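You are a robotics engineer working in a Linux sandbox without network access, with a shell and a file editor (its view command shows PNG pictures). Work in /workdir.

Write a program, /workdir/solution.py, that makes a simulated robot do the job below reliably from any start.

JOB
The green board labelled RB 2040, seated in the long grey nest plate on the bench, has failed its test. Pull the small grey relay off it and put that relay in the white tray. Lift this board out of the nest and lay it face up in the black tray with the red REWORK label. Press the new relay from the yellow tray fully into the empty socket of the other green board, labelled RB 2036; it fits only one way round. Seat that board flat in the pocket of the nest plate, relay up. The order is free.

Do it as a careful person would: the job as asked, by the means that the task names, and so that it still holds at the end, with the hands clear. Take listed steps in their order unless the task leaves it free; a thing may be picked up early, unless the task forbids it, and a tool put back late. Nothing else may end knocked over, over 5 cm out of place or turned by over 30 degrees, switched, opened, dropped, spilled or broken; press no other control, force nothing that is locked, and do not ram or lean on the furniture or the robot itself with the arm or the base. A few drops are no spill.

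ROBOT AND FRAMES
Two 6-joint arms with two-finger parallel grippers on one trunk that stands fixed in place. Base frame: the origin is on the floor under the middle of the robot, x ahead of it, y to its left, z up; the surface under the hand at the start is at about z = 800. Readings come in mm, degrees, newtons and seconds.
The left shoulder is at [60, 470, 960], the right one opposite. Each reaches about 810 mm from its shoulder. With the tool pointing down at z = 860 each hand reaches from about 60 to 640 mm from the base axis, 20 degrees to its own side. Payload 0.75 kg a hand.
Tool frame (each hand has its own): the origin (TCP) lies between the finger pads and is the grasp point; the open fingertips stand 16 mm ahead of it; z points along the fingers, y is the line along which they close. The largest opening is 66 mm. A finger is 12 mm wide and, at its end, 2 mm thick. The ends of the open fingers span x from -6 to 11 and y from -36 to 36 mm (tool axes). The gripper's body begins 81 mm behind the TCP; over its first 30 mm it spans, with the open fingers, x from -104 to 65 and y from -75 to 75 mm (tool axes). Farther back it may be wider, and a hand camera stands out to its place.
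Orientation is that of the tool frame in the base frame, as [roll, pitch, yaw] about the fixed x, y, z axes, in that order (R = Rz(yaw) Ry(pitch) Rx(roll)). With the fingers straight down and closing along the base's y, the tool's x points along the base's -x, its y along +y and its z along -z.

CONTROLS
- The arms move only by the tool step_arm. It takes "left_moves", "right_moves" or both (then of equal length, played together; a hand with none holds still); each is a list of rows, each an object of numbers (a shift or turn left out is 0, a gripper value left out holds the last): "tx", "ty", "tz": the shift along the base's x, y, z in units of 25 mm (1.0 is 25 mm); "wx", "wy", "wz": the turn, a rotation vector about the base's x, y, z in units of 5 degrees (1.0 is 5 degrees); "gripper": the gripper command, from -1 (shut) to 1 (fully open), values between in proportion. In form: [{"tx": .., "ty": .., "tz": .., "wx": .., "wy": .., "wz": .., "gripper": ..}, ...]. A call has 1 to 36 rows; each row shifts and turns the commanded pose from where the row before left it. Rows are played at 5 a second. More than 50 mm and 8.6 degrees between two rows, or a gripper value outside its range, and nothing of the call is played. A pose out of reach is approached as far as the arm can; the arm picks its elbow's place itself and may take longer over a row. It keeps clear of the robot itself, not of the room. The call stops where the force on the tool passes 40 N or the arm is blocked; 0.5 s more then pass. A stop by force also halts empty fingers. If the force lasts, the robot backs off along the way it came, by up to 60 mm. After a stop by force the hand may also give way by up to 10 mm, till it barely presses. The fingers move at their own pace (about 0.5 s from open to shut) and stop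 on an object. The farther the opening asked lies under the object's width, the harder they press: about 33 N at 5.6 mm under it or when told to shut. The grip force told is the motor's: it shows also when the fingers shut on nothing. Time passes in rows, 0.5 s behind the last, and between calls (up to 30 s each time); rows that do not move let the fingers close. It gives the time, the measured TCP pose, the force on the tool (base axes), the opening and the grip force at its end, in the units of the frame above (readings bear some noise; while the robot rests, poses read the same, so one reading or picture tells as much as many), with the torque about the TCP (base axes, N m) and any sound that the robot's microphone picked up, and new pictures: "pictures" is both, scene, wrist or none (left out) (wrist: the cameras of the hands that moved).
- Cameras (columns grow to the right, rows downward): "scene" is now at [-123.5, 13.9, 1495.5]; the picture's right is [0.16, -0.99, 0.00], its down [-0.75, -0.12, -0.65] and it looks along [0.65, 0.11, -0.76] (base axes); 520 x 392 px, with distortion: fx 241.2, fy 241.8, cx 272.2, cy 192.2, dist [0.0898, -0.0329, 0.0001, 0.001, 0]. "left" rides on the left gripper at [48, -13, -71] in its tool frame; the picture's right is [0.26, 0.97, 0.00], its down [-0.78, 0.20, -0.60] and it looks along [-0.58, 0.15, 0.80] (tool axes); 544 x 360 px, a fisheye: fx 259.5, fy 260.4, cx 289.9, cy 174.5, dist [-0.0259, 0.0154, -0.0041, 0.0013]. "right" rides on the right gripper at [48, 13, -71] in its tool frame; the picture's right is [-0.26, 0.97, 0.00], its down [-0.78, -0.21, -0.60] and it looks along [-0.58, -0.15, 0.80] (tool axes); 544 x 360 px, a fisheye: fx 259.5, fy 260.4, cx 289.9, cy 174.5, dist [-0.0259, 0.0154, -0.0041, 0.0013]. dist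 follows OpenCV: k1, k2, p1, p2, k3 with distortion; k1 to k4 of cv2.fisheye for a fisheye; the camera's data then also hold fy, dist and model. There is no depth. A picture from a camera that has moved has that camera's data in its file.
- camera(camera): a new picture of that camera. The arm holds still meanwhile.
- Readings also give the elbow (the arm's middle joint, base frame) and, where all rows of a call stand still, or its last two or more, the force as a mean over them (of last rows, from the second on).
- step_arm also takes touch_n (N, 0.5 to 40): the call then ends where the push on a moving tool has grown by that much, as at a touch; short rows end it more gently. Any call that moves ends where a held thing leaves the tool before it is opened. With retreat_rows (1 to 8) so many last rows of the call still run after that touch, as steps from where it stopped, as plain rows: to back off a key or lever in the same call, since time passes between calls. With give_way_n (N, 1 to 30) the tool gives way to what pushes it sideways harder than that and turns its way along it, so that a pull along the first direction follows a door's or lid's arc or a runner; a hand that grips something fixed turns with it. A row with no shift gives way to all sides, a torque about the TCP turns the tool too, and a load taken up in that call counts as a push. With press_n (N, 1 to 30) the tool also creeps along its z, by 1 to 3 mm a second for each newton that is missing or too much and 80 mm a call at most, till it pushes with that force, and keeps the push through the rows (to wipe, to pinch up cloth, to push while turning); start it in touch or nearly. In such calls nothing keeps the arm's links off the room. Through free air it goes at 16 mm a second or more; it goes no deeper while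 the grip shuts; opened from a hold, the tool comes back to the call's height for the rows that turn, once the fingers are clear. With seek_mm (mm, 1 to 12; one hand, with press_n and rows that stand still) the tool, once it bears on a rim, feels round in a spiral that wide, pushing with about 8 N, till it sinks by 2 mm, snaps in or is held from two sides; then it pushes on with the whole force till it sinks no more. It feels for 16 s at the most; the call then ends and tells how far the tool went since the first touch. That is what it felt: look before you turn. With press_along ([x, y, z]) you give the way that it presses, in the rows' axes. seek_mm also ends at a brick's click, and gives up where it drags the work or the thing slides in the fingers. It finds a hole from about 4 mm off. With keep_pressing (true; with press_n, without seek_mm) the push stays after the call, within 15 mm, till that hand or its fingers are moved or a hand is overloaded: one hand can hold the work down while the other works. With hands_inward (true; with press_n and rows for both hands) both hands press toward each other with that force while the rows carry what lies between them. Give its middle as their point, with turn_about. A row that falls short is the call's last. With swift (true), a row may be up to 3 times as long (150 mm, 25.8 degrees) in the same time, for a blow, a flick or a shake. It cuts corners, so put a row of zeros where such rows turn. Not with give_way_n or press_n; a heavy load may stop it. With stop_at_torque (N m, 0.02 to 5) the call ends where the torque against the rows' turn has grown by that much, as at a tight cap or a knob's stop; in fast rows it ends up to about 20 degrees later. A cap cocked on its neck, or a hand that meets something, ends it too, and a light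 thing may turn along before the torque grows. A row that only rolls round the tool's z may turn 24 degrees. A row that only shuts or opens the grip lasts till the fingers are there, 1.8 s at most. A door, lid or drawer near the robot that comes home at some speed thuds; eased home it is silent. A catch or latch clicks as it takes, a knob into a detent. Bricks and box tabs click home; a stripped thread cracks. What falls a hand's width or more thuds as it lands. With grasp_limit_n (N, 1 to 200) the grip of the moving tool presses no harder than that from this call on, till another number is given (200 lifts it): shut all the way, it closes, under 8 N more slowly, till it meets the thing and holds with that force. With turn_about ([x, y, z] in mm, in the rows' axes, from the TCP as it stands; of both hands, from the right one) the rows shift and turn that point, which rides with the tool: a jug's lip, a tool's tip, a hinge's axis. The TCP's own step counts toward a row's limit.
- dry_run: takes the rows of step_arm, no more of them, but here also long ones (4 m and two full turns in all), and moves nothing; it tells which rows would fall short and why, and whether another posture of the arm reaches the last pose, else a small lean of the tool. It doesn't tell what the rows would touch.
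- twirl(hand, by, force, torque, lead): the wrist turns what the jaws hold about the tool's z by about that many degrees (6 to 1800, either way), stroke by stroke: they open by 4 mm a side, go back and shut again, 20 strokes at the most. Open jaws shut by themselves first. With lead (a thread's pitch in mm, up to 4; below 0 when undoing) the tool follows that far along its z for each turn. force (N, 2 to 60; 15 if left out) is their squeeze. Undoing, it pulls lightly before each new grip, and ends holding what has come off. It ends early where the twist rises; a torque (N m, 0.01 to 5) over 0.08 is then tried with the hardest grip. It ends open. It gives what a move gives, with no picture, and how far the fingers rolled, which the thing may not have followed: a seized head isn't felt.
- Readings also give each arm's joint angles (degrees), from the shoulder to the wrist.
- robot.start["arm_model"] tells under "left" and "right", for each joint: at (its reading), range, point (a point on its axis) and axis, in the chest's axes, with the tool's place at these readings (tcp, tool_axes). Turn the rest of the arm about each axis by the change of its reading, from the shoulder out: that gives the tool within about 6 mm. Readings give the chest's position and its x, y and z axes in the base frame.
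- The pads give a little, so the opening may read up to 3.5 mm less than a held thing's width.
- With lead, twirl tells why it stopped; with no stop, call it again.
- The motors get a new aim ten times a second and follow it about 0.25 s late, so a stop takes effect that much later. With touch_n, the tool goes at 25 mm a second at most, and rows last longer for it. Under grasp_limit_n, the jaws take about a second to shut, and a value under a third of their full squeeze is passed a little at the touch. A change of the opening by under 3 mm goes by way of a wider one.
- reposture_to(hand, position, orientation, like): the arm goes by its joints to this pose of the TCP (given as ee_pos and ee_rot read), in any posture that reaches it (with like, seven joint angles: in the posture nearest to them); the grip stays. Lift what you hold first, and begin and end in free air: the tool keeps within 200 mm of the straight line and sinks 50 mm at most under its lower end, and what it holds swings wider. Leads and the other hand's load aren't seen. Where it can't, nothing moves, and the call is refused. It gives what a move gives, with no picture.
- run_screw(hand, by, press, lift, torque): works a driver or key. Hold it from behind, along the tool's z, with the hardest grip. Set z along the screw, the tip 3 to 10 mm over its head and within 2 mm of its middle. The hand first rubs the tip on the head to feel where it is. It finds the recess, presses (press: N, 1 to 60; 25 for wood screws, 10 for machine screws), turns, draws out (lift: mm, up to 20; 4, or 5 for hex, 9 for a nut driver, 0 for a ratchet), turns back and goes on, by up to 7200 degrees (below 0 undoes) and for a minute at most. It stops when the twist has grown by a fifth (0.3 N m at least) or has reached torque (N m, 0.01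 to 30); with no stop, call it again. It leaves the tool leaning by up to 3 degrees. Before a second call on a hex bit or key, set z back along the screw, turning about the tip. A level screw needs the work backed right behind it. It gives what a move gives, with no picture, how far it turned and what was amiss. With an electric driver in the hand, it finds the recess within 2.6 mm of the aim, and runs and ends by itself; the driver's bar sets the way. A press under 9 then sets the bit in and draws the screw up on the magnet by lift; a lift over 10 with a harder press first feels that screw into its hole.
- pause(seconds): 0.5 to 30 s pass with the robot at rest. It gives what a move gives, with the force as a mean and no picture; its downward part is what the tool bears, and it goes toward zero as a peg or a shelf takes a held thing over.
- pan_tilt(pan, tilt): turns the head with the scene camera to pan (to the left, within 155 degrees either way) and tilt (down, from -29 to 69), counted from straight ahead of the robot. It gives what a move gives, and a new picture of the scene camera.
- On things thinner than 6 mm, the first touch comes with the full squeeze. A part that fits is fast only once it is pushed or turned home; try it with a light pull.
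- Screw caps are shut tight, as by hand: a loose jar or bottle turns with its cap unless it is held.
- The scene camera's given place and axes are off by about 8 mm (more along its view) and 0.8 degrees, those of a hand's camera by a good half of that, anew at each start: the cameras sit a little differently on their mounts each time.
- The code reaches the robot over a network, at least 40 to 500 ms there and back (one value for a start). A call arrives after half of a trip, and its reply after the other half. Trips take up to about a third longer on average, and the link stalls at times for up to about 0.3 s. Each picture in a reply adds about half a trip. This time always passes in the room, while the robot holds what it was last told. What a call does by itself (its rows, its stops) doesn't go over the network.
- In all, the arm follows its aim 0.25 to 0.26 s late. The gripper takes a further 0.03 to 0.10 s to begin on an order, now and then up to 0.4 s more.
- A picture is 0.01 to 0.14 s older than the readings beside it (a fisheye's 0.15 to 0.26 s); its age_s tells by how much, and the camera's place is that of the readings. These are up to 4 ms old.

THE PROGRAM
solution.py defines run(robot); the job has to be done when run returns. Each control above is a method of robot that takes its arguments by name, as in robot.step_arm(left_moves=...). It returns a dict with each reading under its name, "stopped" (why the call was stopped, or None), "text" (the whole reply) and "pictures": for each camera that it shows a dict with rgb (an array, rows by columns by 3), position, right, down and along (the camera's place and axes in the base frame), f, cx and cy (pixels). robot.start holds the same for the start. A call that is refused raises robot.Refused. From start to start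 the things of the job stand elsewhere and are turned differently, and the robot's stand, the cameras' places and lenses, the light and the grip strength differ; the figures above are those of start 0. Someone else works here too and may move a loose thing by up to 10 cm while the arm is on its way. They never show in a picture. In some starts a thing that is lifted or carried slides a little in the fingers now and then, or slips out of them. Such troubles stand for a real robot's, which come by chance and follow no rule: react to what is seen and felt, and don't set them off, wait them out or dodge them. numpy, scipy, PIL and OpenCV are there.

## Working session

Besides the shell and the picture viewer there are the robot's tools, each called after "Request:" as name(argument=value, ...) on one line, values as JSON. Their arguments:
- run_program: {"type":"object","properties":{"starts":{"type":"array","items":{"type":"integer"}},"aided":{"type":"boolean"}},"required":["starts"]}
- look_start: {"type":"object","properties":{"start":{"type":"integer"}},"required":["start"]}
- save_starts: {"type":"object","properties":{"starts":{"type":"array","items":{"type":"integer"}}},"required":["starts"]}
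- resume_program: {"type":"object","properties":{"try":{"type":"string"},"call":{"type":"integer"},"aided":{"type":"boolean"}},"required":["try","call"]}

Start 0 reads:
t: 0.0
left_ee_pos: [299.6, 292.1, 1136.5]
left_ee_rot: [179.8, -0.3, 180.0]
left_wrist_force: [-0.3, 1.0, -0.5]
left_wrist_torque: [0.03, 0.02, 0.0]
left_finger_gap: 66.0
left_gripper_force: 0.1
left_joint angles: [36.6, -9.6, 0.0, 86.1, 0.0, 104.0, 36.5]
left_elbow: [67.1, 461.8, 1268.1]
right_ee_pos: [395.9, -607.3, 1008.6]
right_ee_rot: [179.2, -1.9, 180.0]
right_wrist_force: [0.3, -0.5, -0.8]
right_wrist_torque: [-0.01, -0.01, 0.02]
right_finger_gap: 65.9
right_gripper_force: 0.1
right_joint angles: [-22.3, 2.8, 0.0, 96.6, 0.0, 82.8, -22.3]
right_elbow: [131.4, -499.6, 1257.8]
chest position: [0.0, 0.0, 960.0]
chest axes: [[1.0, 0.0004, 0.0], [-0.0004, 1.0, 0.0], [0.0, 0.0, 1.0]]
head pan, tilt: [9.4, 49.1]
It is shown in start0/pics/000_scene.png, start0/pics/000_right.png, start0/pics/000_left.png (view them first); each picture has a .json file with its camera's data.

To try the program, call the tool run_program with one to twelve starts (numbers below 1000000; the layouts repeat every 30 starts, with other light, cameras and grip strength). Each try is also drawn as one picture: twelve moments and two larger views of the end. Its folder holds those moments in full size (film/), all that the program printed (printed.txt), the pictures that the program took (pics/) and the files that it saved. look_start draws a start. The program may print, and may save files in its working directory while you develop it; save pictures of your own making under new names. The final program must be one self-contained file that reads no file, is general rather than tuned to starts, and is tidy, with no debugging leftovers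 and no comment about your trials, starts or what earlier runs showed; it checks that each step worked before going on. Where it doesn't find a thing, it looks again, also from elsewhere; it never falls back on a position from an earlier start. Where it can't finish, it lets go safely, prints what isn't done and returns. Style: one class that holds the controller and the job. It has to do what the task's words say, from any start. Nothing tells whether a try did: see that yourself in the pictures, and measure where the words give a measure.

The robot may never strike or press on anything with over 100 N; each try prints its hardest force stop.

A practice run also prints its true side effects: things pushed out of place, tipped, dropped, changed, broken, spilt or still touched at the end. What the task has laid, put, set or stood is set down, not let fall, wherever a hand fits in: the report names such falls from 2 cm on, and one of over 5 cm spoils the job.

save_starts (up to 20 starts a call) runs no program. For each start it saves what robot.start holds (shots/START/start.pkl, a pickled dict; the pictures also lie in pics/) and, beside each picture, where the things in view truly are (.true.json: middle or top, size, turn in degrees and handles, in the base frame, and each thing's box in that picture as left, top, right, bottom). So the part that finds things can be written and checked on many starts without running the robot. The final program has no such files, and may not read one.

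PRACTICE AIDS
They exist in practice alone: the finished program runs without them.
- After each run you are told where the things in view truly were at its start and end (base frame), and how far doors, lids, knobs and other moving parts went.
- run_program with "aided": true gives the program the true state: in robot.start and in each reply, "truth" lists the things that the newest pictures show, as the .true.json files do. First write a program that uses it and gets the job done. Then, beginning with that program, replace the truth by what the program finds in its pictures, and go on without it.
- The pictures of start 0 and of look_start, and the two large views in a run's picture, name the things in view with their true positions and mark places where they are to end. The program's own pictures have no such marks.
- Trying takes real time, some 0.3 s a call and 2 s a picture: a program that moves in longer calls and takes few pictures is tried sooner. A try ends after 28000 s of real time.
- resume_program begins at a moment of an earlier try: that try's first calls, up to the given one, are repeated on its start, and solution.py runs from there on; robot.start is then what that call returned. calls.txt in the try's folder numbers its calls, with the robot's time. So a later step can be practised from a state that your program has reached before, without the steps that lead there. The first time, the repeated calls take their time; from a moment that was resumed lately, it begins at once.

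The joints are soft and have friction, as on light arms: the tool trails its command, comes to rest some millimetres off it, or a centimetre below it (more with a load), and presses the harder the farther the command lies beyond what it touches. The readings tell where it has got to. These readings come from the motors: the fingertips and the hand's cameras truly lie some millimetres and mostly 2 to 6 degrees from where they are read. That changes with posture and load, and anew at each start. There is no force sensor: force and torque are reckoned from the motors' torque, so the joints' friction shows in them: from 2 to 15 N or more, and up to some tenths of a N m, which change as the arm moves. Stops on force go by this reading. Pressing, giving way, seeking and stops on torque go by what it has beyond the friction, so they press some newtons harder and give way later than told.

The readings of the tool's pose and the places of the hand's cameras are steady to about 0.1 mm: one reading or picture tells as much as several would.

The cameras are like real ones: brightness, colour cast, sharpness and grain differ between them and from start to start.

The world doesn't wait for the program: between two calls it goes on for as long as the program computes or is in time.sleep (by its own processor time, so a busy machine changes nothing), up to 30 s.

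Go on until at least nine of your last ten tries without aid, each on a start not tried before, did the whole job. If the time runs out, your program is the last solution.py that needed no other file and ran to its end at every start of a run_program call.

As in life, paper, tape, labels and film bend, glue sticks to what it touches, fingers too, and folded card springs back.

```bash
cd /workdir; ls -laR . | head -50; nproc; free -g; python3 -c "import cv2, numpy, scipy; print(cv2.__version__, numpy.__version__, scipy.__version__)"; cat start0/pics/*.json
```

```text
.:
total 16
drwxr-xr-x  4 agent agent 4096 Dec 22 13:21 .
drwxr-xr-x 22 root  root  4096 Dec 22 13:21 ..
drwxr-xr-x  2 agent agent 4096 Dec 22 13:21 pics
drwxr-xr-x  3 agent agent 4096 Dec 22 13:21 start0

./pics:
total 8
drwxr-xr-x 2 agent agent 4096 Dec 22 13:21 .
drwxr-xr-x 4 agent agent 4096 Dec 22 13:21 ..

./start0:
total 12
drwxr-xr-x 3 agent agent 4096 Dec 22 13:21 .
drwxr-xr-x 4 agent agent 4096 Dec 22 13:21 ..
drwxr-xr-x 2 agent agent 4096 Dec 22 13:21 pics

./start0/pics:
total 788
drwxr-xr-x 2 agent agent   4096 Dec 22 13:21 .
drwxr-xr-x 3 agent agent   4096 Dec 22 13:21 ..
-rw-r--r-- 1 agent agent    268 Jan  1  1970 000_left.json
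-rw-r--r-- 1 agent agent 265947 Jan  1  1970 000_left.png
-rw-r--r-- 1 agent agent    272 Jan  1  1970 000_right.json
-rw-r--r-- 1 agent agent 219443 Jan  1  1970 000_right.png
-rw-r--r-- 1 agent agent    272 Jan  1  1970 000_scene.json
-rw-r--r-- 1 agent agent 295003 Jan  1  1970 000_scene.png
2
               total        used        free      shared  buff/cache   available
Mem:               3           0           3           0           0           3
Swap:              0           0           0
4.12.0 2.3.5 1.16.1
{"position": [252.3, 279.1, 1207.5], "right": [-0.2536, 0.9672, 0.006], "down": [0.78, 0.2009, 0.5926], "along": [0.572, 0.155, -0.8055], "f": 259.5, "cx": 289.9, "cy": 174.5, "fy": 260.4, "dist": [-0.0259, 0.0154, -0.0041, 0.0013], "model": "fisheye", "age_s": 0.221}{"position": [350.4, -595.0, 1081.2], "right": [0.2583, 0.966, 0.0046], "down": [0.795, -0.2153, 0.567], "along": [0.5488, -0.1428, -0.8237], "f": 259.5, "cx": 289.9, "cy": 174.5, "fy": 260.4, "dist": [-0.0259, 0.0154, -0.0041, 0.0013], "model": "fisheye", "age_s": 0.187}{"position": [-123.5, 13.9, 1495.5], "right": [0.1645, -0.9864, 0.0], "down": [-0.7454, -0.1243, -0.6549], "along": [0.646, 0.1078, -0.7557], "f": 241.2, "cx": 272.2, "cy": 192.2, "fy": 241.8, "dist": [0.0898, -0.0329, 0.0001, 0.001, 0], "model": "radial", "age_s": 0.025}
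```

View /workdir/start0/pics/000_scene.png

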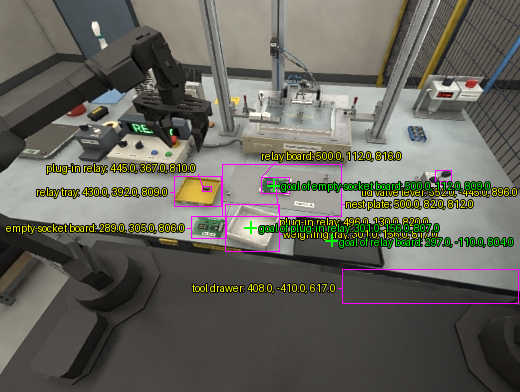

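View /workdir/start0/pics/000_right.png

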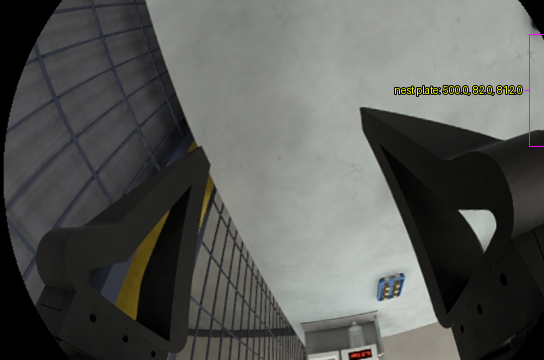

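View /workdir/start0/pics/000_left.png

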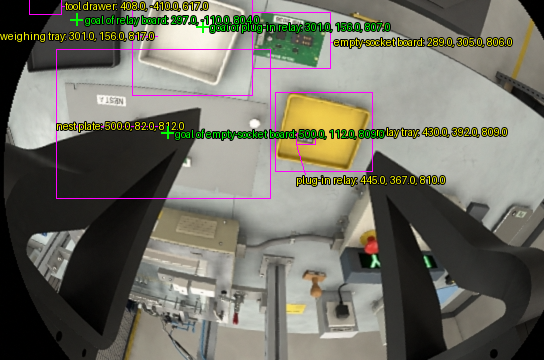

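Request:
save_starts(starts=[0,1,2,3,4,5,6,7,8,9,10,11,12,13,14,15,16,17,18,19])

```text
shots/0: start.pkl, pics/000_scene.true.json, pics/000_right.true.json, pics/000_left.true.json
shots/1: start.pkl, pics/000_scene.true.json, pics/000_right.true.json, pics/000_left.true.json
shots/2: start.pkl, pics/000_scene.true.json, pics/000_right.true.json, pics/000_left.true.json
shots/3: start.pkl, pics/000_scene.true.json, pics/000_right.true.json, pics/000_left.true.json
shots/4: start.pkl, pics/000_scene.true.json, pics/000_right.true.json, pics/000_left.true.json
shots/5: start.pkl, pics/000_scene.true.json, pics/000_right.true.json, pics/000_left.true.json
shots/6: start.pkl, pics/000_scene.true.json, pics/000_right.true.json, pics/000_left.true.json
shots/7: start.pkl, pics/000_scene.true.json, pics/000_right.true.json, pics/000_left.true.json
shots/8: start.pkl, pics/000_scene.true.json, pics/000_right.true.json, pics/000_left.true.json
shots/9: start.pkl, pics/000_scene.true.json, pics/000_right.true.json, pics/000_left.true.json
shots/10: start.pkl, pics/000_scene.true.json, pics/000_right.true.json, pics/000_left.true.json
shots/11: start.pkl, pics/000_scene.true.json, pics/000_right.true.json, pics/000_left.true.json
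shots/12: start.pkl, pics/000_scene.true.json, pics/000_right.true.json, pics/000_left.true.json
shots/13: start.pkl, pics/000_scene.true.json, pics/000_right.true.json, pics/000_left.true.json
shots/14: start.pkl, pics/000_scene.true.json, pics/000_right.true.json, pics/000_left.true.json
shots/15: start.pkl, pics/000_scene.true.json, pics/000_right.true.json, pics/000_left.true.json
shots/16: start.pkl, pics/000_scene.true.json, pics/000_right.true.json, pics/000_left.true.json
shots/17: start.pkl, pics/000_scene.true.json, pics/000_right.true.json, pics/000_left.true.json
shots/18: start.pkl, pics/000_scene.true.json, pics/000_right.true.json, pics/000_left.true.json
shots/19: start.pkl, pics/000_scene.true.json, pics/000_right.true.json, pics/000_left.true.json
```

Request:
look_start(start=1)

```text
t: 0.0
left_ee_pos: [359.9, 301.3, 1059.0]
left_ee_rot: [179.7, -0.6, 179.9]
left_wrist_force: [0.0, 0.6, 0.9]
left_wrist_torque: [0.04, 0.0, 0.01]
left_finger_gap: 65.8
left_gripper_force: 0.1
left_joint angles: [29.4, -2.5, 0.0, 93.2, 0.0, 90.0, 29.2]
left_elbow: [100.7, 448.1, 1262.7]
right_ee_pos: [280.9, -73.0, 1090.1]
right_ee_rot: [-179.4, -0.3, -180.0]
right_wrist_force: [0.4, -0.7, 0.1]
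right_wrist_torque: [-0.03, 0.02, 0.01]
right_finger_gap: 66.1
right_gripper_force: 0.0
right_joint angles: [60.9, 21.5, 0.0, 54.5, 0.0, 104.7, 60.9]
right_elbow: [140.1, -325.6, 1213.6]
chest position: [0.1, 0.3, 960.1]
chest axes: [[1.0, 0.0, 0.0], [0.0, 1.0, 0.0], [0.0, 0.0, 1.0]]
head pan, tilt: [8.5, 55.6]
pictures: runs/002_start1/pics/000_scene.png, runs/002_start1/pics/000_right.png, runs/002_start1/pics/000_left.png
```

```bash
cd /workdir; ls shots/0/pics; cat shots/0/pics/000_scene.true.json; echo; cat shots/1/pics/000_scene.true.json; python3 -c "
import pickle
d=pickle.load(open('shots/0/start.pkl','rb'))
for k,v in d.items():
    if k=='pictures':
        for c,p in v.items(): print(c,{a:(b if a!='rgb' else b.shape) for a,b in p.items()})
    else: print(repr(k),v)
"
```

```text
000_left.json
000_left.png
000_left.true.json
000_right.json
000_right.png
000_right.true.json
000_scene.json
000_scene.png
000_scene.true.json
{"time_s": 0.0, "things": [{"name": "relay board", "centre": [500.0, 112.0, 816.0], "size": [100.0, 70.0, 12.0], "yaw": 90.0, "tilt": 0, "foot_top_z": [810.0, 822.0], "box": [261, 177, 289, 193]}, {"name": "plug-in relay", "centre": [496.0, 130.0, 820.0], "size": [28.0, 12.0, 12.0], "yaw": 90.0, "tilt": 0, "foot_top_z": [814.0, 826.0], "box": [267, 181, 275, 186]}, {"name": "weighing tray", "centre": [301.0, 156.0, 817.0], "size": [140.0, 120.0, 35.0], "yaw": -101.0, "tilt": 0, "foot_top_z": [800.0, 835.0], "box": [225, 204, 279, 251]}, {"name": "rework tray", "top": [297.0, -110.0, 804.0], "size": [248.0, 128.0], "yaw": -88.0}, {"name": "empty-socket board", "centre": [289.0, 305.0, 806.0], "size": [100.0, 70.0, 12.0], "yaw": 90.0, "tilt": 0, "foot_top_z": [800.0, 811.0], "box": [191, 216, 226, 238]}, {"name": "grey nest pocket", "top": [500.0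, 112.0, 809.0], "size": [102.0, 72.0], "yaw": 90.0}, {"name": "lid valve lever", "centre": [552.0, -445.0, 896.0], "handles": [[549.0, -445.0, 902.0]], "moves": "turns", "axis": [0.0, 1.0, 0.0], "pivot": [580.0, -445.0, 836.0], "now": -25.0, "shut_open": [-25.0, 25.0], "box": [435, 170, 451, 181]}, {"name": "plug-in relay", "centre": [445.0, 367.0, 810.0], "size": [28.0, 12.0, 12.0], "yaw": 90.0, "tilt": 0, "foot_top_z": [804.0, 816.0], "box": [202, 186, 211, 191]}, {"name": "relay tray", "centre": [430.0, 392.0, 809.0], "size": [140.0, 120.0, 18.0], "yaw": 90.0, "tilt": 0, "foot_top_z": [800.0, 818.0], "box": [174, 176, 221, 206]}, {"name": "tool drawer", "centre": [408.0, -410.0, 617.0], "handles": [[221.0, -410.0, 650.0]], "moves": "slides", "axis": [-1.0, 0.0, 0.0], "now": 0.0, "shut_open": [0.0, 380.0], "box": [342, 269, 518, 303]}, {"name": "nest plate", "centre": [500.0, 82.0, 812.0], "size": [424.0, 200.0, 24.0], "yaw": 90.0, "tilt": 0, "foot_top_z": [800.0, 824.0], "box": [222, 164, 341, 216]}]}
{"time_s": 0.0, "things": [{"name": "relay board", "centre": [548.0, 60.0, 816.0], "size": [100.0, 70.0, 12.0], "yaw": 90.0, "tilt": 0, "foot_top_z": [810.0, 822.0], "box": [270, 137, 298, 153]}, {"name": "plug-in relay", "centre": [544.0, 78.0, 820.0], "size": [28.0, 12.0, 12.0], "yaw": 90.0, "tilt": 0, "foot_top_z": [814.0, 826.0], "box": [275, 141, 283, 145]}, {"name": "weighing tray", "centre": [362.0, 81.0, 817.0], "size": [140.0, 120.0, 35.0], "yaw": 95.0, "tilt": 0, "foot_top_z": [800.0, 835.0], "box": [249, 165, 293, 200]}, {"name": "rework tray", "top": [352.0, -192.0, 804.0], "size": [248.0, 128.0], "yaw": 84.0}, {"name": "empty-socket board", "centre": [341.0, 270.0, 806.0], "size": [100.0, 70.0, 12.0], "yaw": 53.0, "tilt": 0, "foot_top_z": [800.0, 811.0], "box":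 [199, 170, 234, 199]}, {"name": "grey nest pocket", "top": [548.0, 60.0, 809.0], "size": [102.0, 72.0], "yaw": 90.0}, {"name": "plug-in relay", "centre": [493.0, 315.0, 810.0], "size": [28.0, 12.0, 12.0], "yaw": 90.0, "tilt": 0, "foot_top_z": [804.0, 816.0], "box": [211, 146, 219, 151]}, {"name": "relay tray", "centre": [478.0, 340.0, 809.0], "size": [140.0, 120.0, 18.0], "yaw": 90.0, "tilt": 0, "foot_top_z": [800.0, 818.0], "box": [183, 137, 229, 166]}, {"name": "rework tray", "centre": [352.0, -192.0, 811.0], "size": [260.0, 140.0, 22.0], "yaw": 84.0, "tilt": 0, "foot_top_z": [800.0, 822.0], "box": [312, 170, 400, 224]}, {"name": "start button", "centre": [555.0, 547.0, 860.0], "handles": [[555.0, 547.0, 865.0]], "moves": "slides", "axis": [0.0, 0.0, -1.0], "now": -0.0, "shut_open": [0.0, 4.0], "box": [151, 118, 158, 123]}, {"name": "nest plate", "centre": [548.0, 30.0, 812.0], "size": [424.0, 200.0, 24.0], "yaw": 90.0, "tilt": 0, "foot_top_z": [800.0, 824.0], "box": [231, 124, 350, 174]}, {"name": "reset button", "centre": [555.0, 605.0, 860.0], "handles": [[555.0, 605.0, 865.0]], "moves": "slides", "axis": [0.0, 0.0, -1.0], "now": -0.0, "shut_open": [0.0, 4.0], "box": [136, 116, 143, 121]}]}'stopped' None
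'text' t: 0.0
left_ee_pos: [299.6, 292.1, 1136.5]
left_ee_rot: [179.8, -0.3, 180.0]
left_wrist_force: [-0.3, 1.0, -0.5]
left_wrist_torque: [0.03, 0.02, 0.0]
left_finger_gap: 66.0
left_gripper_force: 0.1
left_joint angles: [36.6, -9.6, 0.0, 86.1, 0.0, 104.0, 36.5]
left_elbow: [67.1, 461.8, 1268.1]
right_ee_pos: [395.9, -607.3, 1008.6]
right_ee_rot: [179.2, -1.9, 180.0]
right_wrist_force: [0.3, -0.5, -0.8]
right_wrist_torque: [-0.01, -0.01, 0.02]
right_finger_gap: 65.9
right_gripper_force: 0.1
right_joint angles: [-22.3, 2.8, 0.0, 96.6, 0.0, 82.8, -22.3]
right_elbow: [131.4, -499.6, 1257.8]
chest position: [0.0, 0.0, 960.0]
chest axes: [[1.0, 0.0004, 0.0], [-0.0004, 1.0, 0.0], [0.0, 0.0, 1.0]]
head pan, tilt: [9.4, 49.1]
't' 0.0
'left_ee_pos' [299.6, 292.1, 1136.5]
'left_ee_rot' [179.8, -0.3, 180.0]
'left_wrist_force' [-0.3, 1.0, -0.5]
'left_wrist_torque' [0.03, 0.02, 0.0]
'left_finger_gap' 66.0
'left_gripper_force' 0.1
'left_joint angles' [36.6, -9.6, 0.0, 86.1, 0.0, 104.0, 36.5]
'left_elbow' [67.1, 461.8, 1268.1]
'right_ee_pos' [395.9, -607.3, 1008.6]
'right_ee_rot' [179.2, -1.9, 180.0]
'right_wrist_force' [0.3, -0.5, -0.8]
'right_wrist_torque' [-0.01, -0.01, 0.02]
'right_finger_gap' 65.9
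'right_gripper_force' 0.1
'right_joint angles' [-22.3, 2.8, 0.0, 96.6, 0.0, 82.8, -22.3]
'right_elbow' [131.4, -499.6, 1257.8]
'chest position' [0.0, 0.0, 960.0]
'chest axes' [[1.0, 0.0004, 0.0], [-0.0004, 1.0, 0.0], [0.0, 0.0, 1.0]]
'head pan, tilt' [9.4, 49.1]
scene {'position': array([-123.5,   13.9, 1495.5]), 'right': array([ 0.1645, -0.9864,  0.    ]), 'down': array([-0.7454, -0.1243, -0.6549]), 'along': array([ 0.646 ,  0.1078, -0.7557]), 'f': 241.2, 'cx': 272.2, 'cy': 192.2, 'fy': 241.8, 'dist': array([ 0.0898, -0.0329,  0.0001,  0.001 ,  0.    ]), 'model': 'radial', 'age_s': 0.025, 'rgb': (392, 520, 3)}
right {'position': array([ 350.4, -595. , 1081.2]), 'right': array([0.2583, 0.966 , 0.0046]), 'down': array([ 0.795 , -0.2153,  0.567 ]), 'along': array([ 0.5488, -0.1428, -0.8237]), 'f': 259.5, 'cx': 289.9, 'cy': 174.5, 'fy': 260.4, 'dist': array([-0.0259,  0.0154, -0.0041,  0.0013]), 'model': 'fisheye', 'age_s': 0.187, 'rgb': (360, 544, 3)}
left {'position': array([ 252.3,  279.1, 1207.5]), 'right': array([-0.2536,  0.9672,  0.006 ]), 'down': array([0.78  , 0.2009, 0.5926]), 'along': array([ 0.572 ,  0.155 , -0.8055]), 'f': 259.5, 'cx': 289.9, 'cy': 174.5, 'fy': 260.4, 'dist': array([-0.0259,  0.0154, -0.0041,  0.0013]), 'model': 'fisheye', 'age_s': 0.221, 'rgb': (360, 544, 3)}
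'arm_model' {'left': {'at': [36.61, -9.65, 0.0, 86.08, 0.0, 103.97, 36.51], 'range': [[-175.0, 175.0], [-104.0, 70.0], [0.0, 0.0], [2.0, 178.0], [-175.0, 175.0], [-105.0, 126.0], [-175.0, 175.0]], 'point': [[60.0, 470.0, -48.0], [60.0, 470.0, 0.0], [60.0, 470.0, 0.0], [66.8, 465.0, 305.7], [222.8, 349.0, 352.7], [300.8, 291.0, 376.1], [300.3, 291.5, 271.4]], 'axis': [[0.0, 0.0, -1.0], [0.5964, 0.8027, 0.0], [0.0, 0.0, 0.0], [0.5964, 0.8027, 0.0], [-0.7803, 0.5798, -0.2346], [0.5964, 0.8027, 0.0001], [0.0056, -0.0043, 1.0]], 'slides': [False, False, False, False, False, False, False], 'tcp': [299.8, 291.9, 176.4], 'tool_axes': [[-1.0, 0.0011, 0.0048], [0.0011, 1.0, 0.0043], [-0.0048, 0.0043, -1.0]]}, 'right': {'at': [-22.29, 2.76, 0.0, 96.57, 0.01, 82.76, -22.26], 'range': [[-175.0, 175.0], [-104.0, 70.0], [0.0, 0.0], [2.0, 178.0], [-175.0, 175.0], [-105.0, 126.0], [-175.0, 175.0]], 'point': [[60.0, -470.0, -48.1], [60.0, -470.0, 0.0], [60.0, -470.0, 0.0], [128.4, -498.0, 296.8], [311.0, -572.9, 264.4], [402.3, -610.3, 248.2], [398.8, -608.8, 143.5]], 'axis': [[0.0, 0.0, 1.0], [0.3792, 0.9253, 0.0], [0.0, 0.0, 0.0], [0.3792, 0.9253, 0.0], [0.9131, -0.3742, -0.1621], [0.3793, 0.9253, 0.0003], [-0.0336, 0.014, -0.9993]], 'slides': [False, False, False, False, False, False, False], 'tcp': [395.7, -607.5, 48.6], 'tool_axes': [[-0.9995, 0.0011, 0.0328], [0.0016, 0.9999, 0.014], [-0.0328, 0.014, -0.9994]]}}
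```

```bash
cd /workdir; mkdir -p view; cat > mont.py <<'E'
import sys,cv2,numpy as np
def mont(ims,cols,out,labels=None):
    h=max(i.shape[0] for i in ims);w=max(i.shape[1] for i in ims)
    rows=(len(ims)+cols-1)//cols
    M=np.zeros((rows*h,cols*w,3),np.uint8)
    for k,i in enumerate(ims):
        if i.ndim==2:i=cv2.cvtColor(i,cv2.COLOR_GRAY2BGR)
        i=i.copy()
        if labels: cv2.putText(i,str(labels[k]),(3,14),0,0.5,(0,255,255),1)
        M[k//cols*h:k//cols*h+i.shape[0],k%cols*w:k%cols*w+i.shape[1]]=i
    cv2.imwrite(out,M)
if __name__=='__main__':
    fs=sys.argv[4:]
    s=float(sys.argv[3])
    mont([cv2.resize(cv2.imread(f),None,fx=s,fy=s,interpolation=cv2.INTER_CUBIC if s>1 else cv2.INTER_AREA) for f in fs],int(sys.argv[2]),sys.argv[1],[f[-28:] for f in fs])
E
python3 mont.py view/a.png 3 1 shots/{0,1,2,3,4,5,6,7,8}/pics/000_scene.png; python3 mont.py view/b.png 1 3 shots/0/pics/000_scene.png
```

```text
(no output)
```

View /workdir/view/a.png

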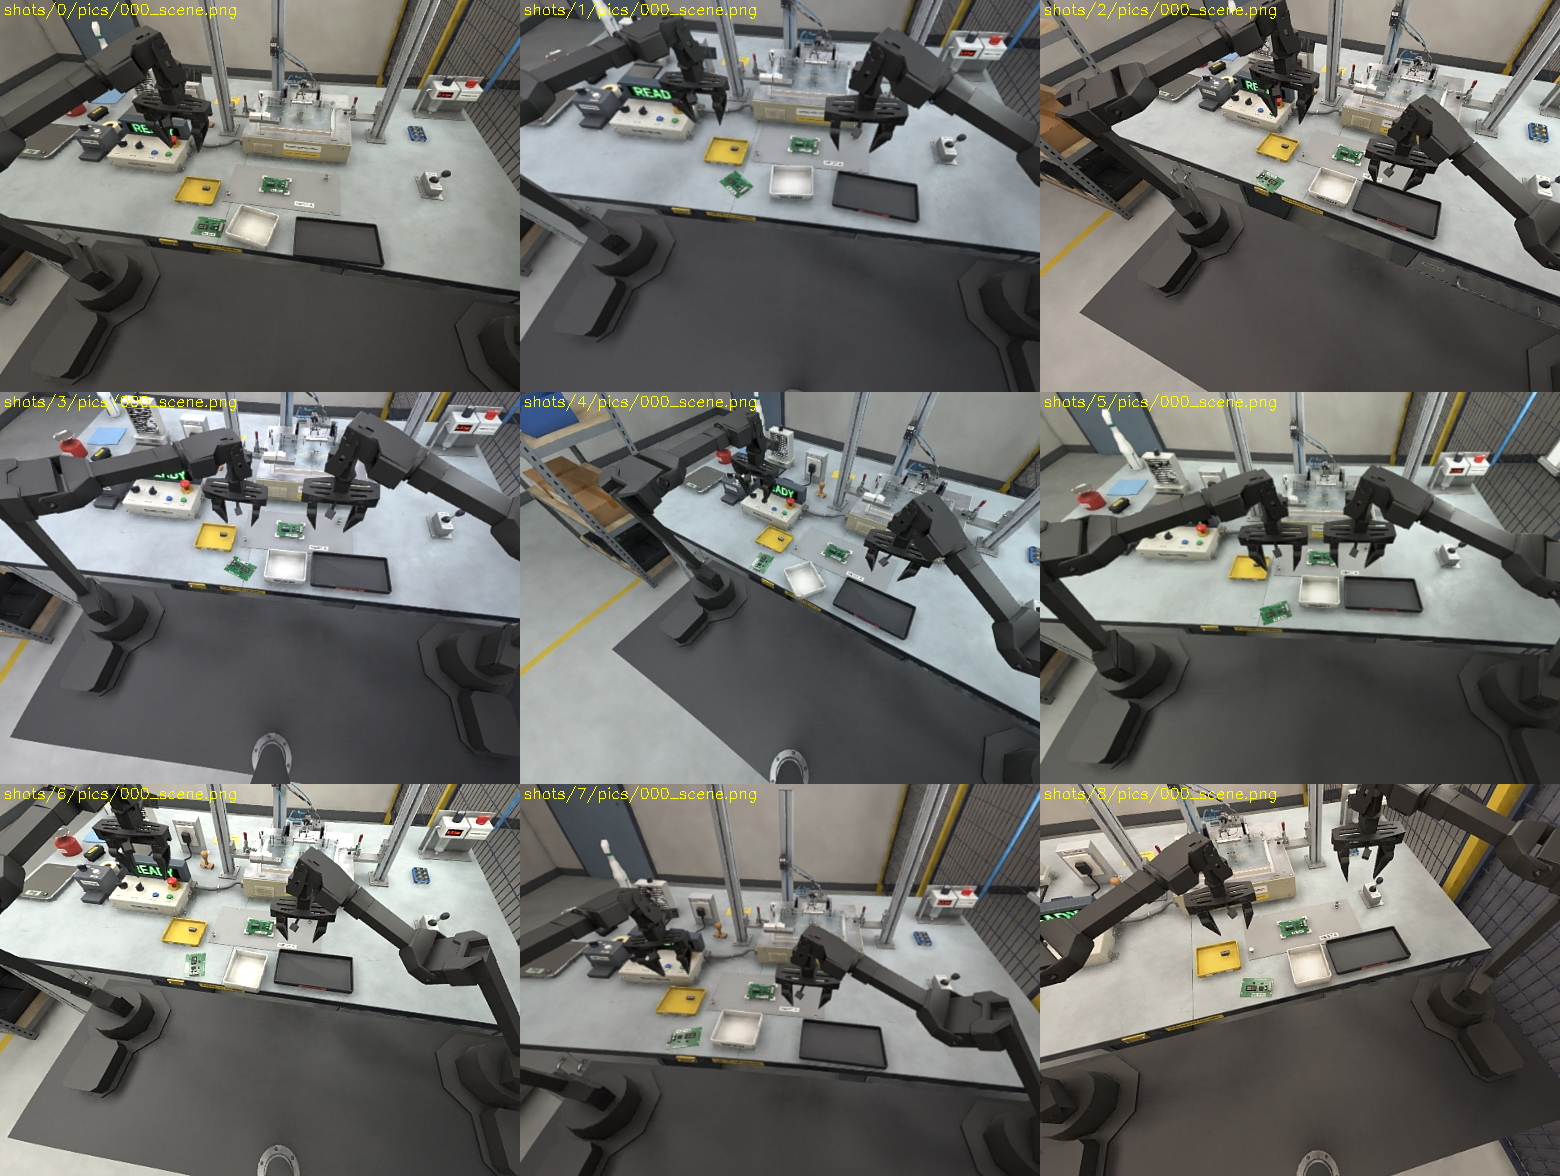

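View /workdir/view/b.png

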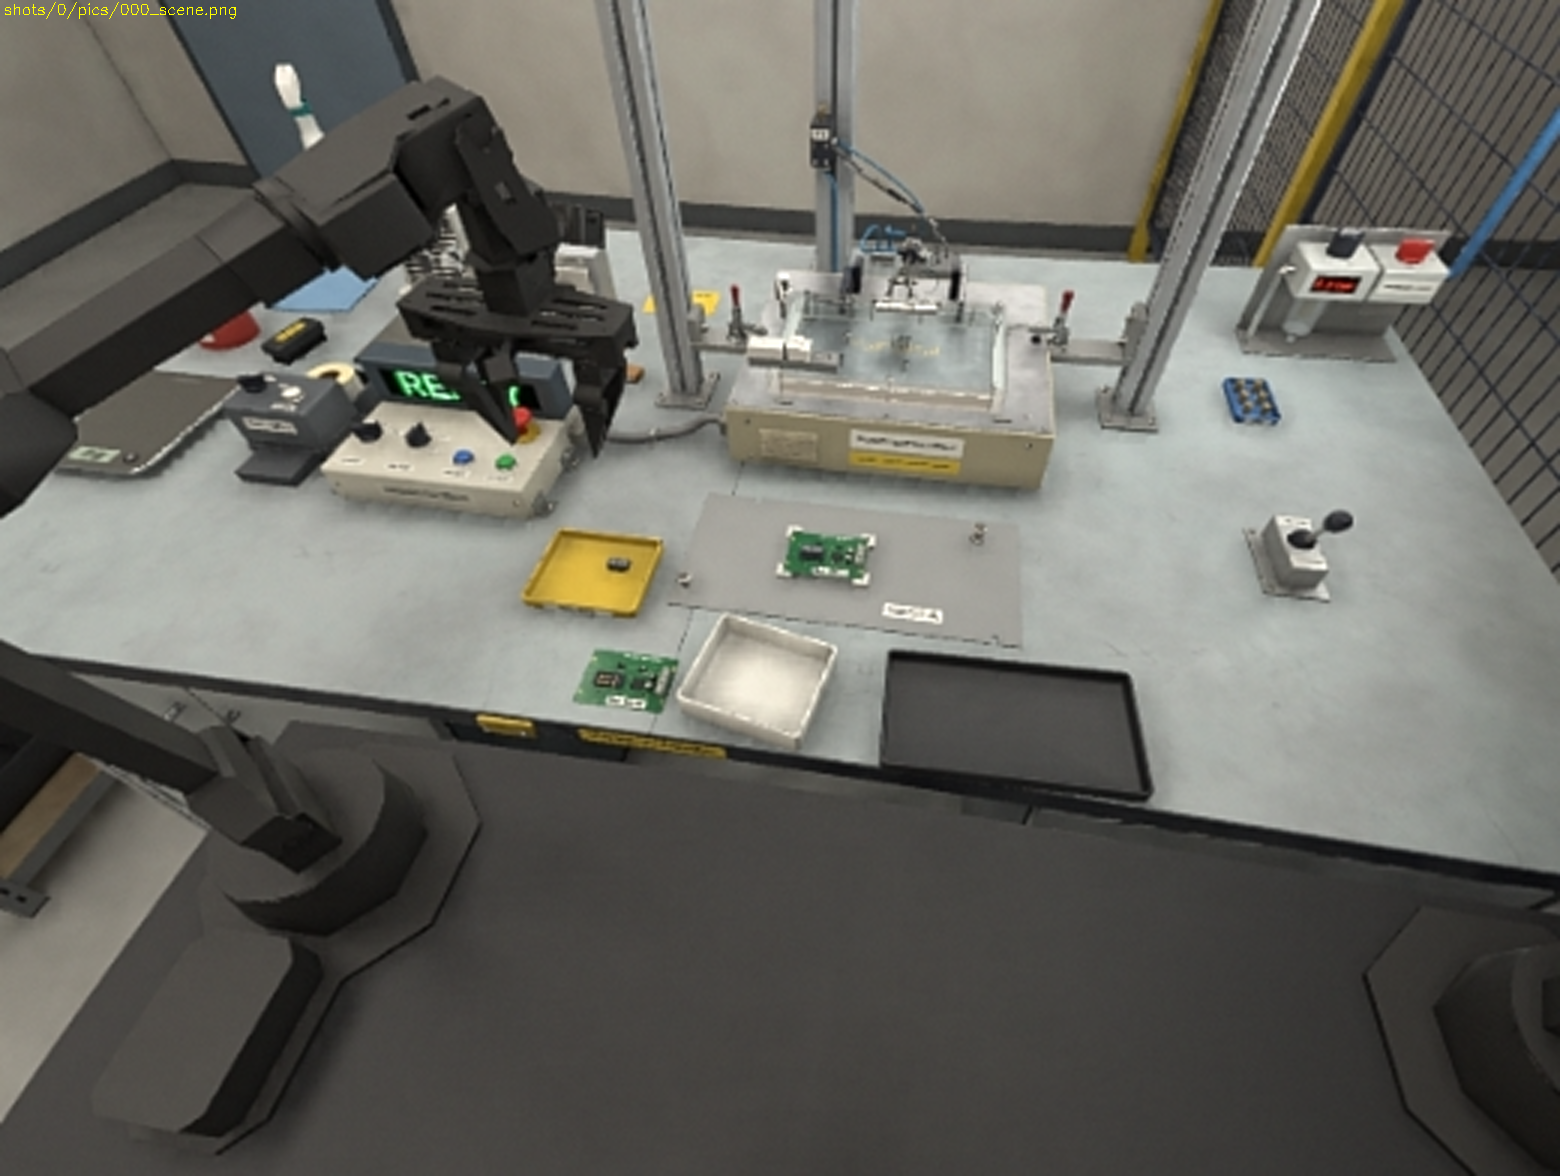

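```bash
cd /workdir; cat > tab.py <<'E'
import json,pickle,glob,numpy as np
for s in range(30):
    try: d=pickle.load(open(f'shots/{s}/start.pkl','rb'))
    except: continue
    T={}
    for f in glob.glob(f'shots/{s}/pics/*.true.json'):
        for t in json.load(open(f))['things']:
            c=t.get('centre',t.get('top'))
            n=t['name']
            if n=='plug-in relay': n='old' if c[2]>815 else 'new'
            T[n]=(c,t.get('yaw'))
    def g(n):
        if n not in T: return '-'*14
        c,y=T[n]; return '%4d %4d %4d'%(c[0],c[1],y)
    print('%2d'%s,'|'.join(g(n) for n in ['grey nest pocket','old','empty-socket board','relay tray','new','weighing tray','rework tray']),T.get('grey nest pocket',[[0,0,0]])[0][2])
print('nest, old, board2, ytray, new, white, black')
for s in range(20):
    d=pickle.load(open(f'shots/{s}/start.pkl','rb'))
    print(s,d['left_ee_pos'],d['left_ee_rot'],d['right_ee_pos'],d['right_ee_rot'],d['head pan, tilt'],[ (p['rgb'].shape[:2],p['f'],p['cx'],p['cy'],p['model']) for c,p in d['pictures'].items() if c!='right'])
E
python3 tab.py
```

```text
 0  500  112   90| 496  130   90| 289  305   90| 430  392   90| 445  367   90| 301  156 -101| 297 -110  -88 809.0
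 1  548   60   90| 544   78   90| 341  270   53| 478  340   90| 493  315   90| 362   81   95| 352 -192   84 809.0
 2  550  181   90| 546  199   90| 315  413 -101| 480  461   90| 495  436   90| 370  181   90| 380  -39   90 809.0
 3  500   18   90| 496   36   90| 305  180 -113| 430  298   90| 445  273   90| 320   18   90| 330 -202   90 809.0
 4  500  193   90| 496  211   90| 290  445    7| 430  473   90| 445  448   90| 294  241 -126| 330  -27   90 809.0
 5  551   10   90| 547   28   90| 286  159  114| 481  290   90| 496  265   90| 371   10   90| 381 -210   90 809.0
 6  500  177   90| 496  195   90| 293  373   16| 430  457   90| 445  432   90| 288  184   -4| 330  -43   90 809.0
 7  500  184   90| 496  202   90| 286  398  -78| 430  464   90| 445  439   90| 322  228   88| 308 -109  -92 809.0
 8  500 -108   90| 496  -90   90| 287   63   74| 430  172   90| 445  147   90| 316 -116  179| 330 -328   90 809.0
 9  455   10   90| 451   28   90| 276  165  178| 385  290   90| 400  265   90| 275   10   90| 285 -210   90 809.0
10  500  129   90| 496  147   90| 263  380  -89| 430  409   90| 445  384   90| 296  128  170| 330  -91   90 809.0
11  500 -128   90| 496 -110   90| 273   79   45| 430  152   90| 445  127   90| 283  -71   91| 330 -348   90 809.0
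12  500  111   90| 496  129   90| 290  265 -119| 430  391   90| 445  366   90| 286  112   89| 330 -109   90 809.0
13  550  135   90|--------------| 354  273  -28| 480  415   90| 495  390   90| 370  135   90| 380  -85   90 809.0
14  500  101   90| 496  119   90| 274  246  131| 430  381   90| 445  356   90| 315   96 -178| 283 -189  -92 809.0
15  500 -161   90| 496 -143   90| 300   41  -74| 430  119   90| 445   94   90| 317 -123  -91| 330 -381   90 809.0
16  500   24   90| 496   42   90| 295  278    1| 430  304   90| 445  279   90| 320   24   90| 299 -237  -93 809.0
17  500 -114   90| 496  -96   90| 274  150   48| 430  166   90| 445  141   90| 313  -92  -79| 330 -334   90 809.0
18  500  108   90| 496  126   90| 272  280 -106| 430  388   90| 445  363   90| 295  118 -164| 330 -112   90 809.0
19  500 -180   90| 496 -162   90| 295   42  141| 430  100   90| 445   75   90| 303 -167   -6| 287 -403  -88 809.0
nest, old, board2, ytray, new, white, black
0 [299.6, 292.1, 1136.5] [179.8, -0.3, 180.0] [395.9, -607.3, 1008.6] [179.2, -1.9, 180.0] [9.4, 49.1] [((392, 520), 241.2, 272.2, 192.2, 'radial'), ((360, 544), 259.5, 289.9, 174.5, 'fisheye')]
1 [359.9, 301.3, 1059.0] [179.7, -0.6, 179.9] [280.9, -73.0, 1090.1] [-179.4, -0.3, -180.0] [8.5, 55.6] [((392, 520), 246.0, 272.2, 192.2, 'radial'), ((360, 544), 259.5, 289.9, 174.5, 'fisheye')]
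2 [301.6, 291.0, 1133.3] [179.6, -0.3, -180.0] [289.7, 12.7, 1018.1] [-179.2, -0.4, -179.9] [24.4, 53.2] [((392, 520), 242.1, 272.2, 192.2, 'radial'), ((360, 544), 259.5, 289.9, 174.5, 'fisheye')]
3 [317.9, 156.5, 1021.0] [179.4, -0.5, -180.0] [277.6, -83.8, 1078.2] [-179.4, -0.3, -179.9] [6.5, 60.3] [((392, 520), 224.7, 272.2, 192.2, 'radial'), ((360, 544), 259.5, 289.9, 174.5, 'fisheye')]
4 [355.8, 472.0, 1068.7] [180.0, -0.6, -179.9] [289.5, -0.1, 1043.2] [-179.3, -0.5, -179.9] [30.7, 54.8] [((392, 520), 206.9, 272.2, 192.2, 'radial'), ((360, 544), 259.5, 289.9, 174.5, 'fisheye')]
5 [268.6, 109.6, 1065.8] [179.3, -0.4, 179.9] [279.6, -76.1, 1080.5] [-179.5, -0.3, -179.9] [3.5, 51.7] [((392, 520), 229.6, 272.2, 192.2, 'radial'), ((360, 544), 259.5, 289.9, 174.5, 'fisheye')]
6 [344.6, 406.9, 1119.9] [179.9, -0.5, 180.0] [289.3, 18.6, 1019.0] [-179.3, -0.3, -179.8] [9.4, 58.2] [((392, 520), 234.1, 272.2, 192.2, 'radial'), ((360, 544), 259.5, 289.9, 174.5, 'fisheye')]
7 [340.6, 375.6, 1054.8] [179.9, -0.6, 179.9] [289.6, 7.0, 1019.3] [-179.3, -0.4, -179.9] [5.2, 43.6] [((392, 520), 244.6, 272.2, 192.2, 'radial'), ((360, 544), 259.5, 289.9, 174.5, 'fisheye')]
8 [347.1, 71.6, 1020.3] [179.3, -0.4, -180.0] [356.1, -268.0, 1101.5] [-179.7, -0.4, -179.9] [-14.5, 58.6] [((392, 520), 245.1, 272.2, 192.2, 'radial'), ((360, 544), 259.5, 289.9, 174.5, 'fisheye')]
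9 [320.4, 150.9, 1021.1] [179.4, -0.4, 180.0] [280.9, -72.3, 1079.7] [-179.4, -0.2, -180.0] [-6.6, 46.0] [((392, 520), 220.6, 272.2, 192.2, 'radial'), ((360, 544), 259.5, 289.9, 174.5, 'fisheye')]
10 [339.8, 339.9, 1126.5] [179.8, -0.5, 179.9] [401.2, -592.7, 1004.9] [179.3, -2.0, 179.8] [16.2, 61.6] [((392, 520), 255.9, 272.2, 192.2, 'radial'), ((360, 544), 259.5, 289.9, 174.5, 'fisheye')]
11 [343.5, 85.3, 1020.5] [179.3, -0.3, 180.0] [378.7, -297.3, 1073.6] [-179.9, -0.5, -180.0] [-27.5, 65.7] [((392, 520), 224.0, 272.2, 192.2, 'radial'), ((360, 544), 259.5, 289.9, 174.5, 'fisheye')]
12 [324.8, 264.2, 1090.8] [179.6, -0.4, 179.9] [352.8, -28.3, 1019.2] [-179.3, -0.4, -179.9] [-0.2, 44.0] [((392, 520), 220.9, 272.2, 192.2, 'radial'), ((360, 544), 259.5, 289.9, 174.5, 'fisheye')]
13 [399.5, 399.4, 1074.4] [179.9, -0.5, 179.9] [289.7, -1.4, 1019.4] [-179.4, -0.3, -179.8] [11.6, 40.1] [((392, 520), 208.7, 272.2, 192.2, 'radial'), ((360, 544), 259.5, 289.9, 174.5, 'fisheye')]
14 [363.6, 328.5, 1071.2] [179.8, -0.6, -180.0] [289.7, -16.4, 1043.2] [-179.3, -0.4, -179.9] [2.5, 54.7] [((392, 520), 219.3, 272.2, 192.2, 'radial'), ((360, 544), 259.5, 289.9, 174.5, 'fisheye')]
15 [352.9, 26.8, 1018.1] [179.2, -0.5, 179.9] [338.3, -305.1, 1086.5] [-179.7, -0.4, -179.8] [-26.4, 46.0] [((392, 520), 205.9, 272.2, 192.2, 'radial'), ((360, 544), 259.5, 289.9, 174.5, 'fisheye')]
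16 [308.8, 175.4, 1090.7] [179.5, -0.2, -180.0] [280.8, -72.7, 1076.3] [-179.3, -0.3, -179.9] [4.2, 47.7] [((392, 520), 236.1, 272.2, 192.2, 'radial'), ((360, 544), 259.5, 289.9, 174.5, 'fisheye')]
17 [349.4, 56.4, 1019.9] [179.4, -0.4, 180.0] [300.7, -187.7, 1127.5] [-179.5, -0.3, -179.9] [-17.0, 55.6] [((392, 520), 208.4, 272.2, 192.2, 'radial'), ((360, 544), 259.5, 289.9, 174.5, 'fisheye')]
18 [389.6, 386.9, 1050.6] [179.8, -0.6, 179.9] [290.2, -10.3, 1074.0] [-179.6, -0.2, -180.0] [1.0, 50.1] [((392, 520), 217.5, 272.2, 192.2, 'radial'), ((360, 544), 259.5, 289.9, 174.5, 'fisheye')]
19 [290.3, -3.9, 1048.3] [179.3, -0.4, 179.9] [315.2, -274.7, 1143.2] [-179.7, -0.4, -179.9] [-13.0, 47.9] [((392, 520), 252.7, 272.2, 192.2, 'radial'), ((360, 544), 259.5, 289.9, 174.5, 'fisheye')]
```

```bash
cd /workdir; python3 mont.py view/a.png 3 1 shots/{1,2,3,4,5,6,7,8,9,10,11,12}/pics/000_left.png
```

```text
(no output)
```

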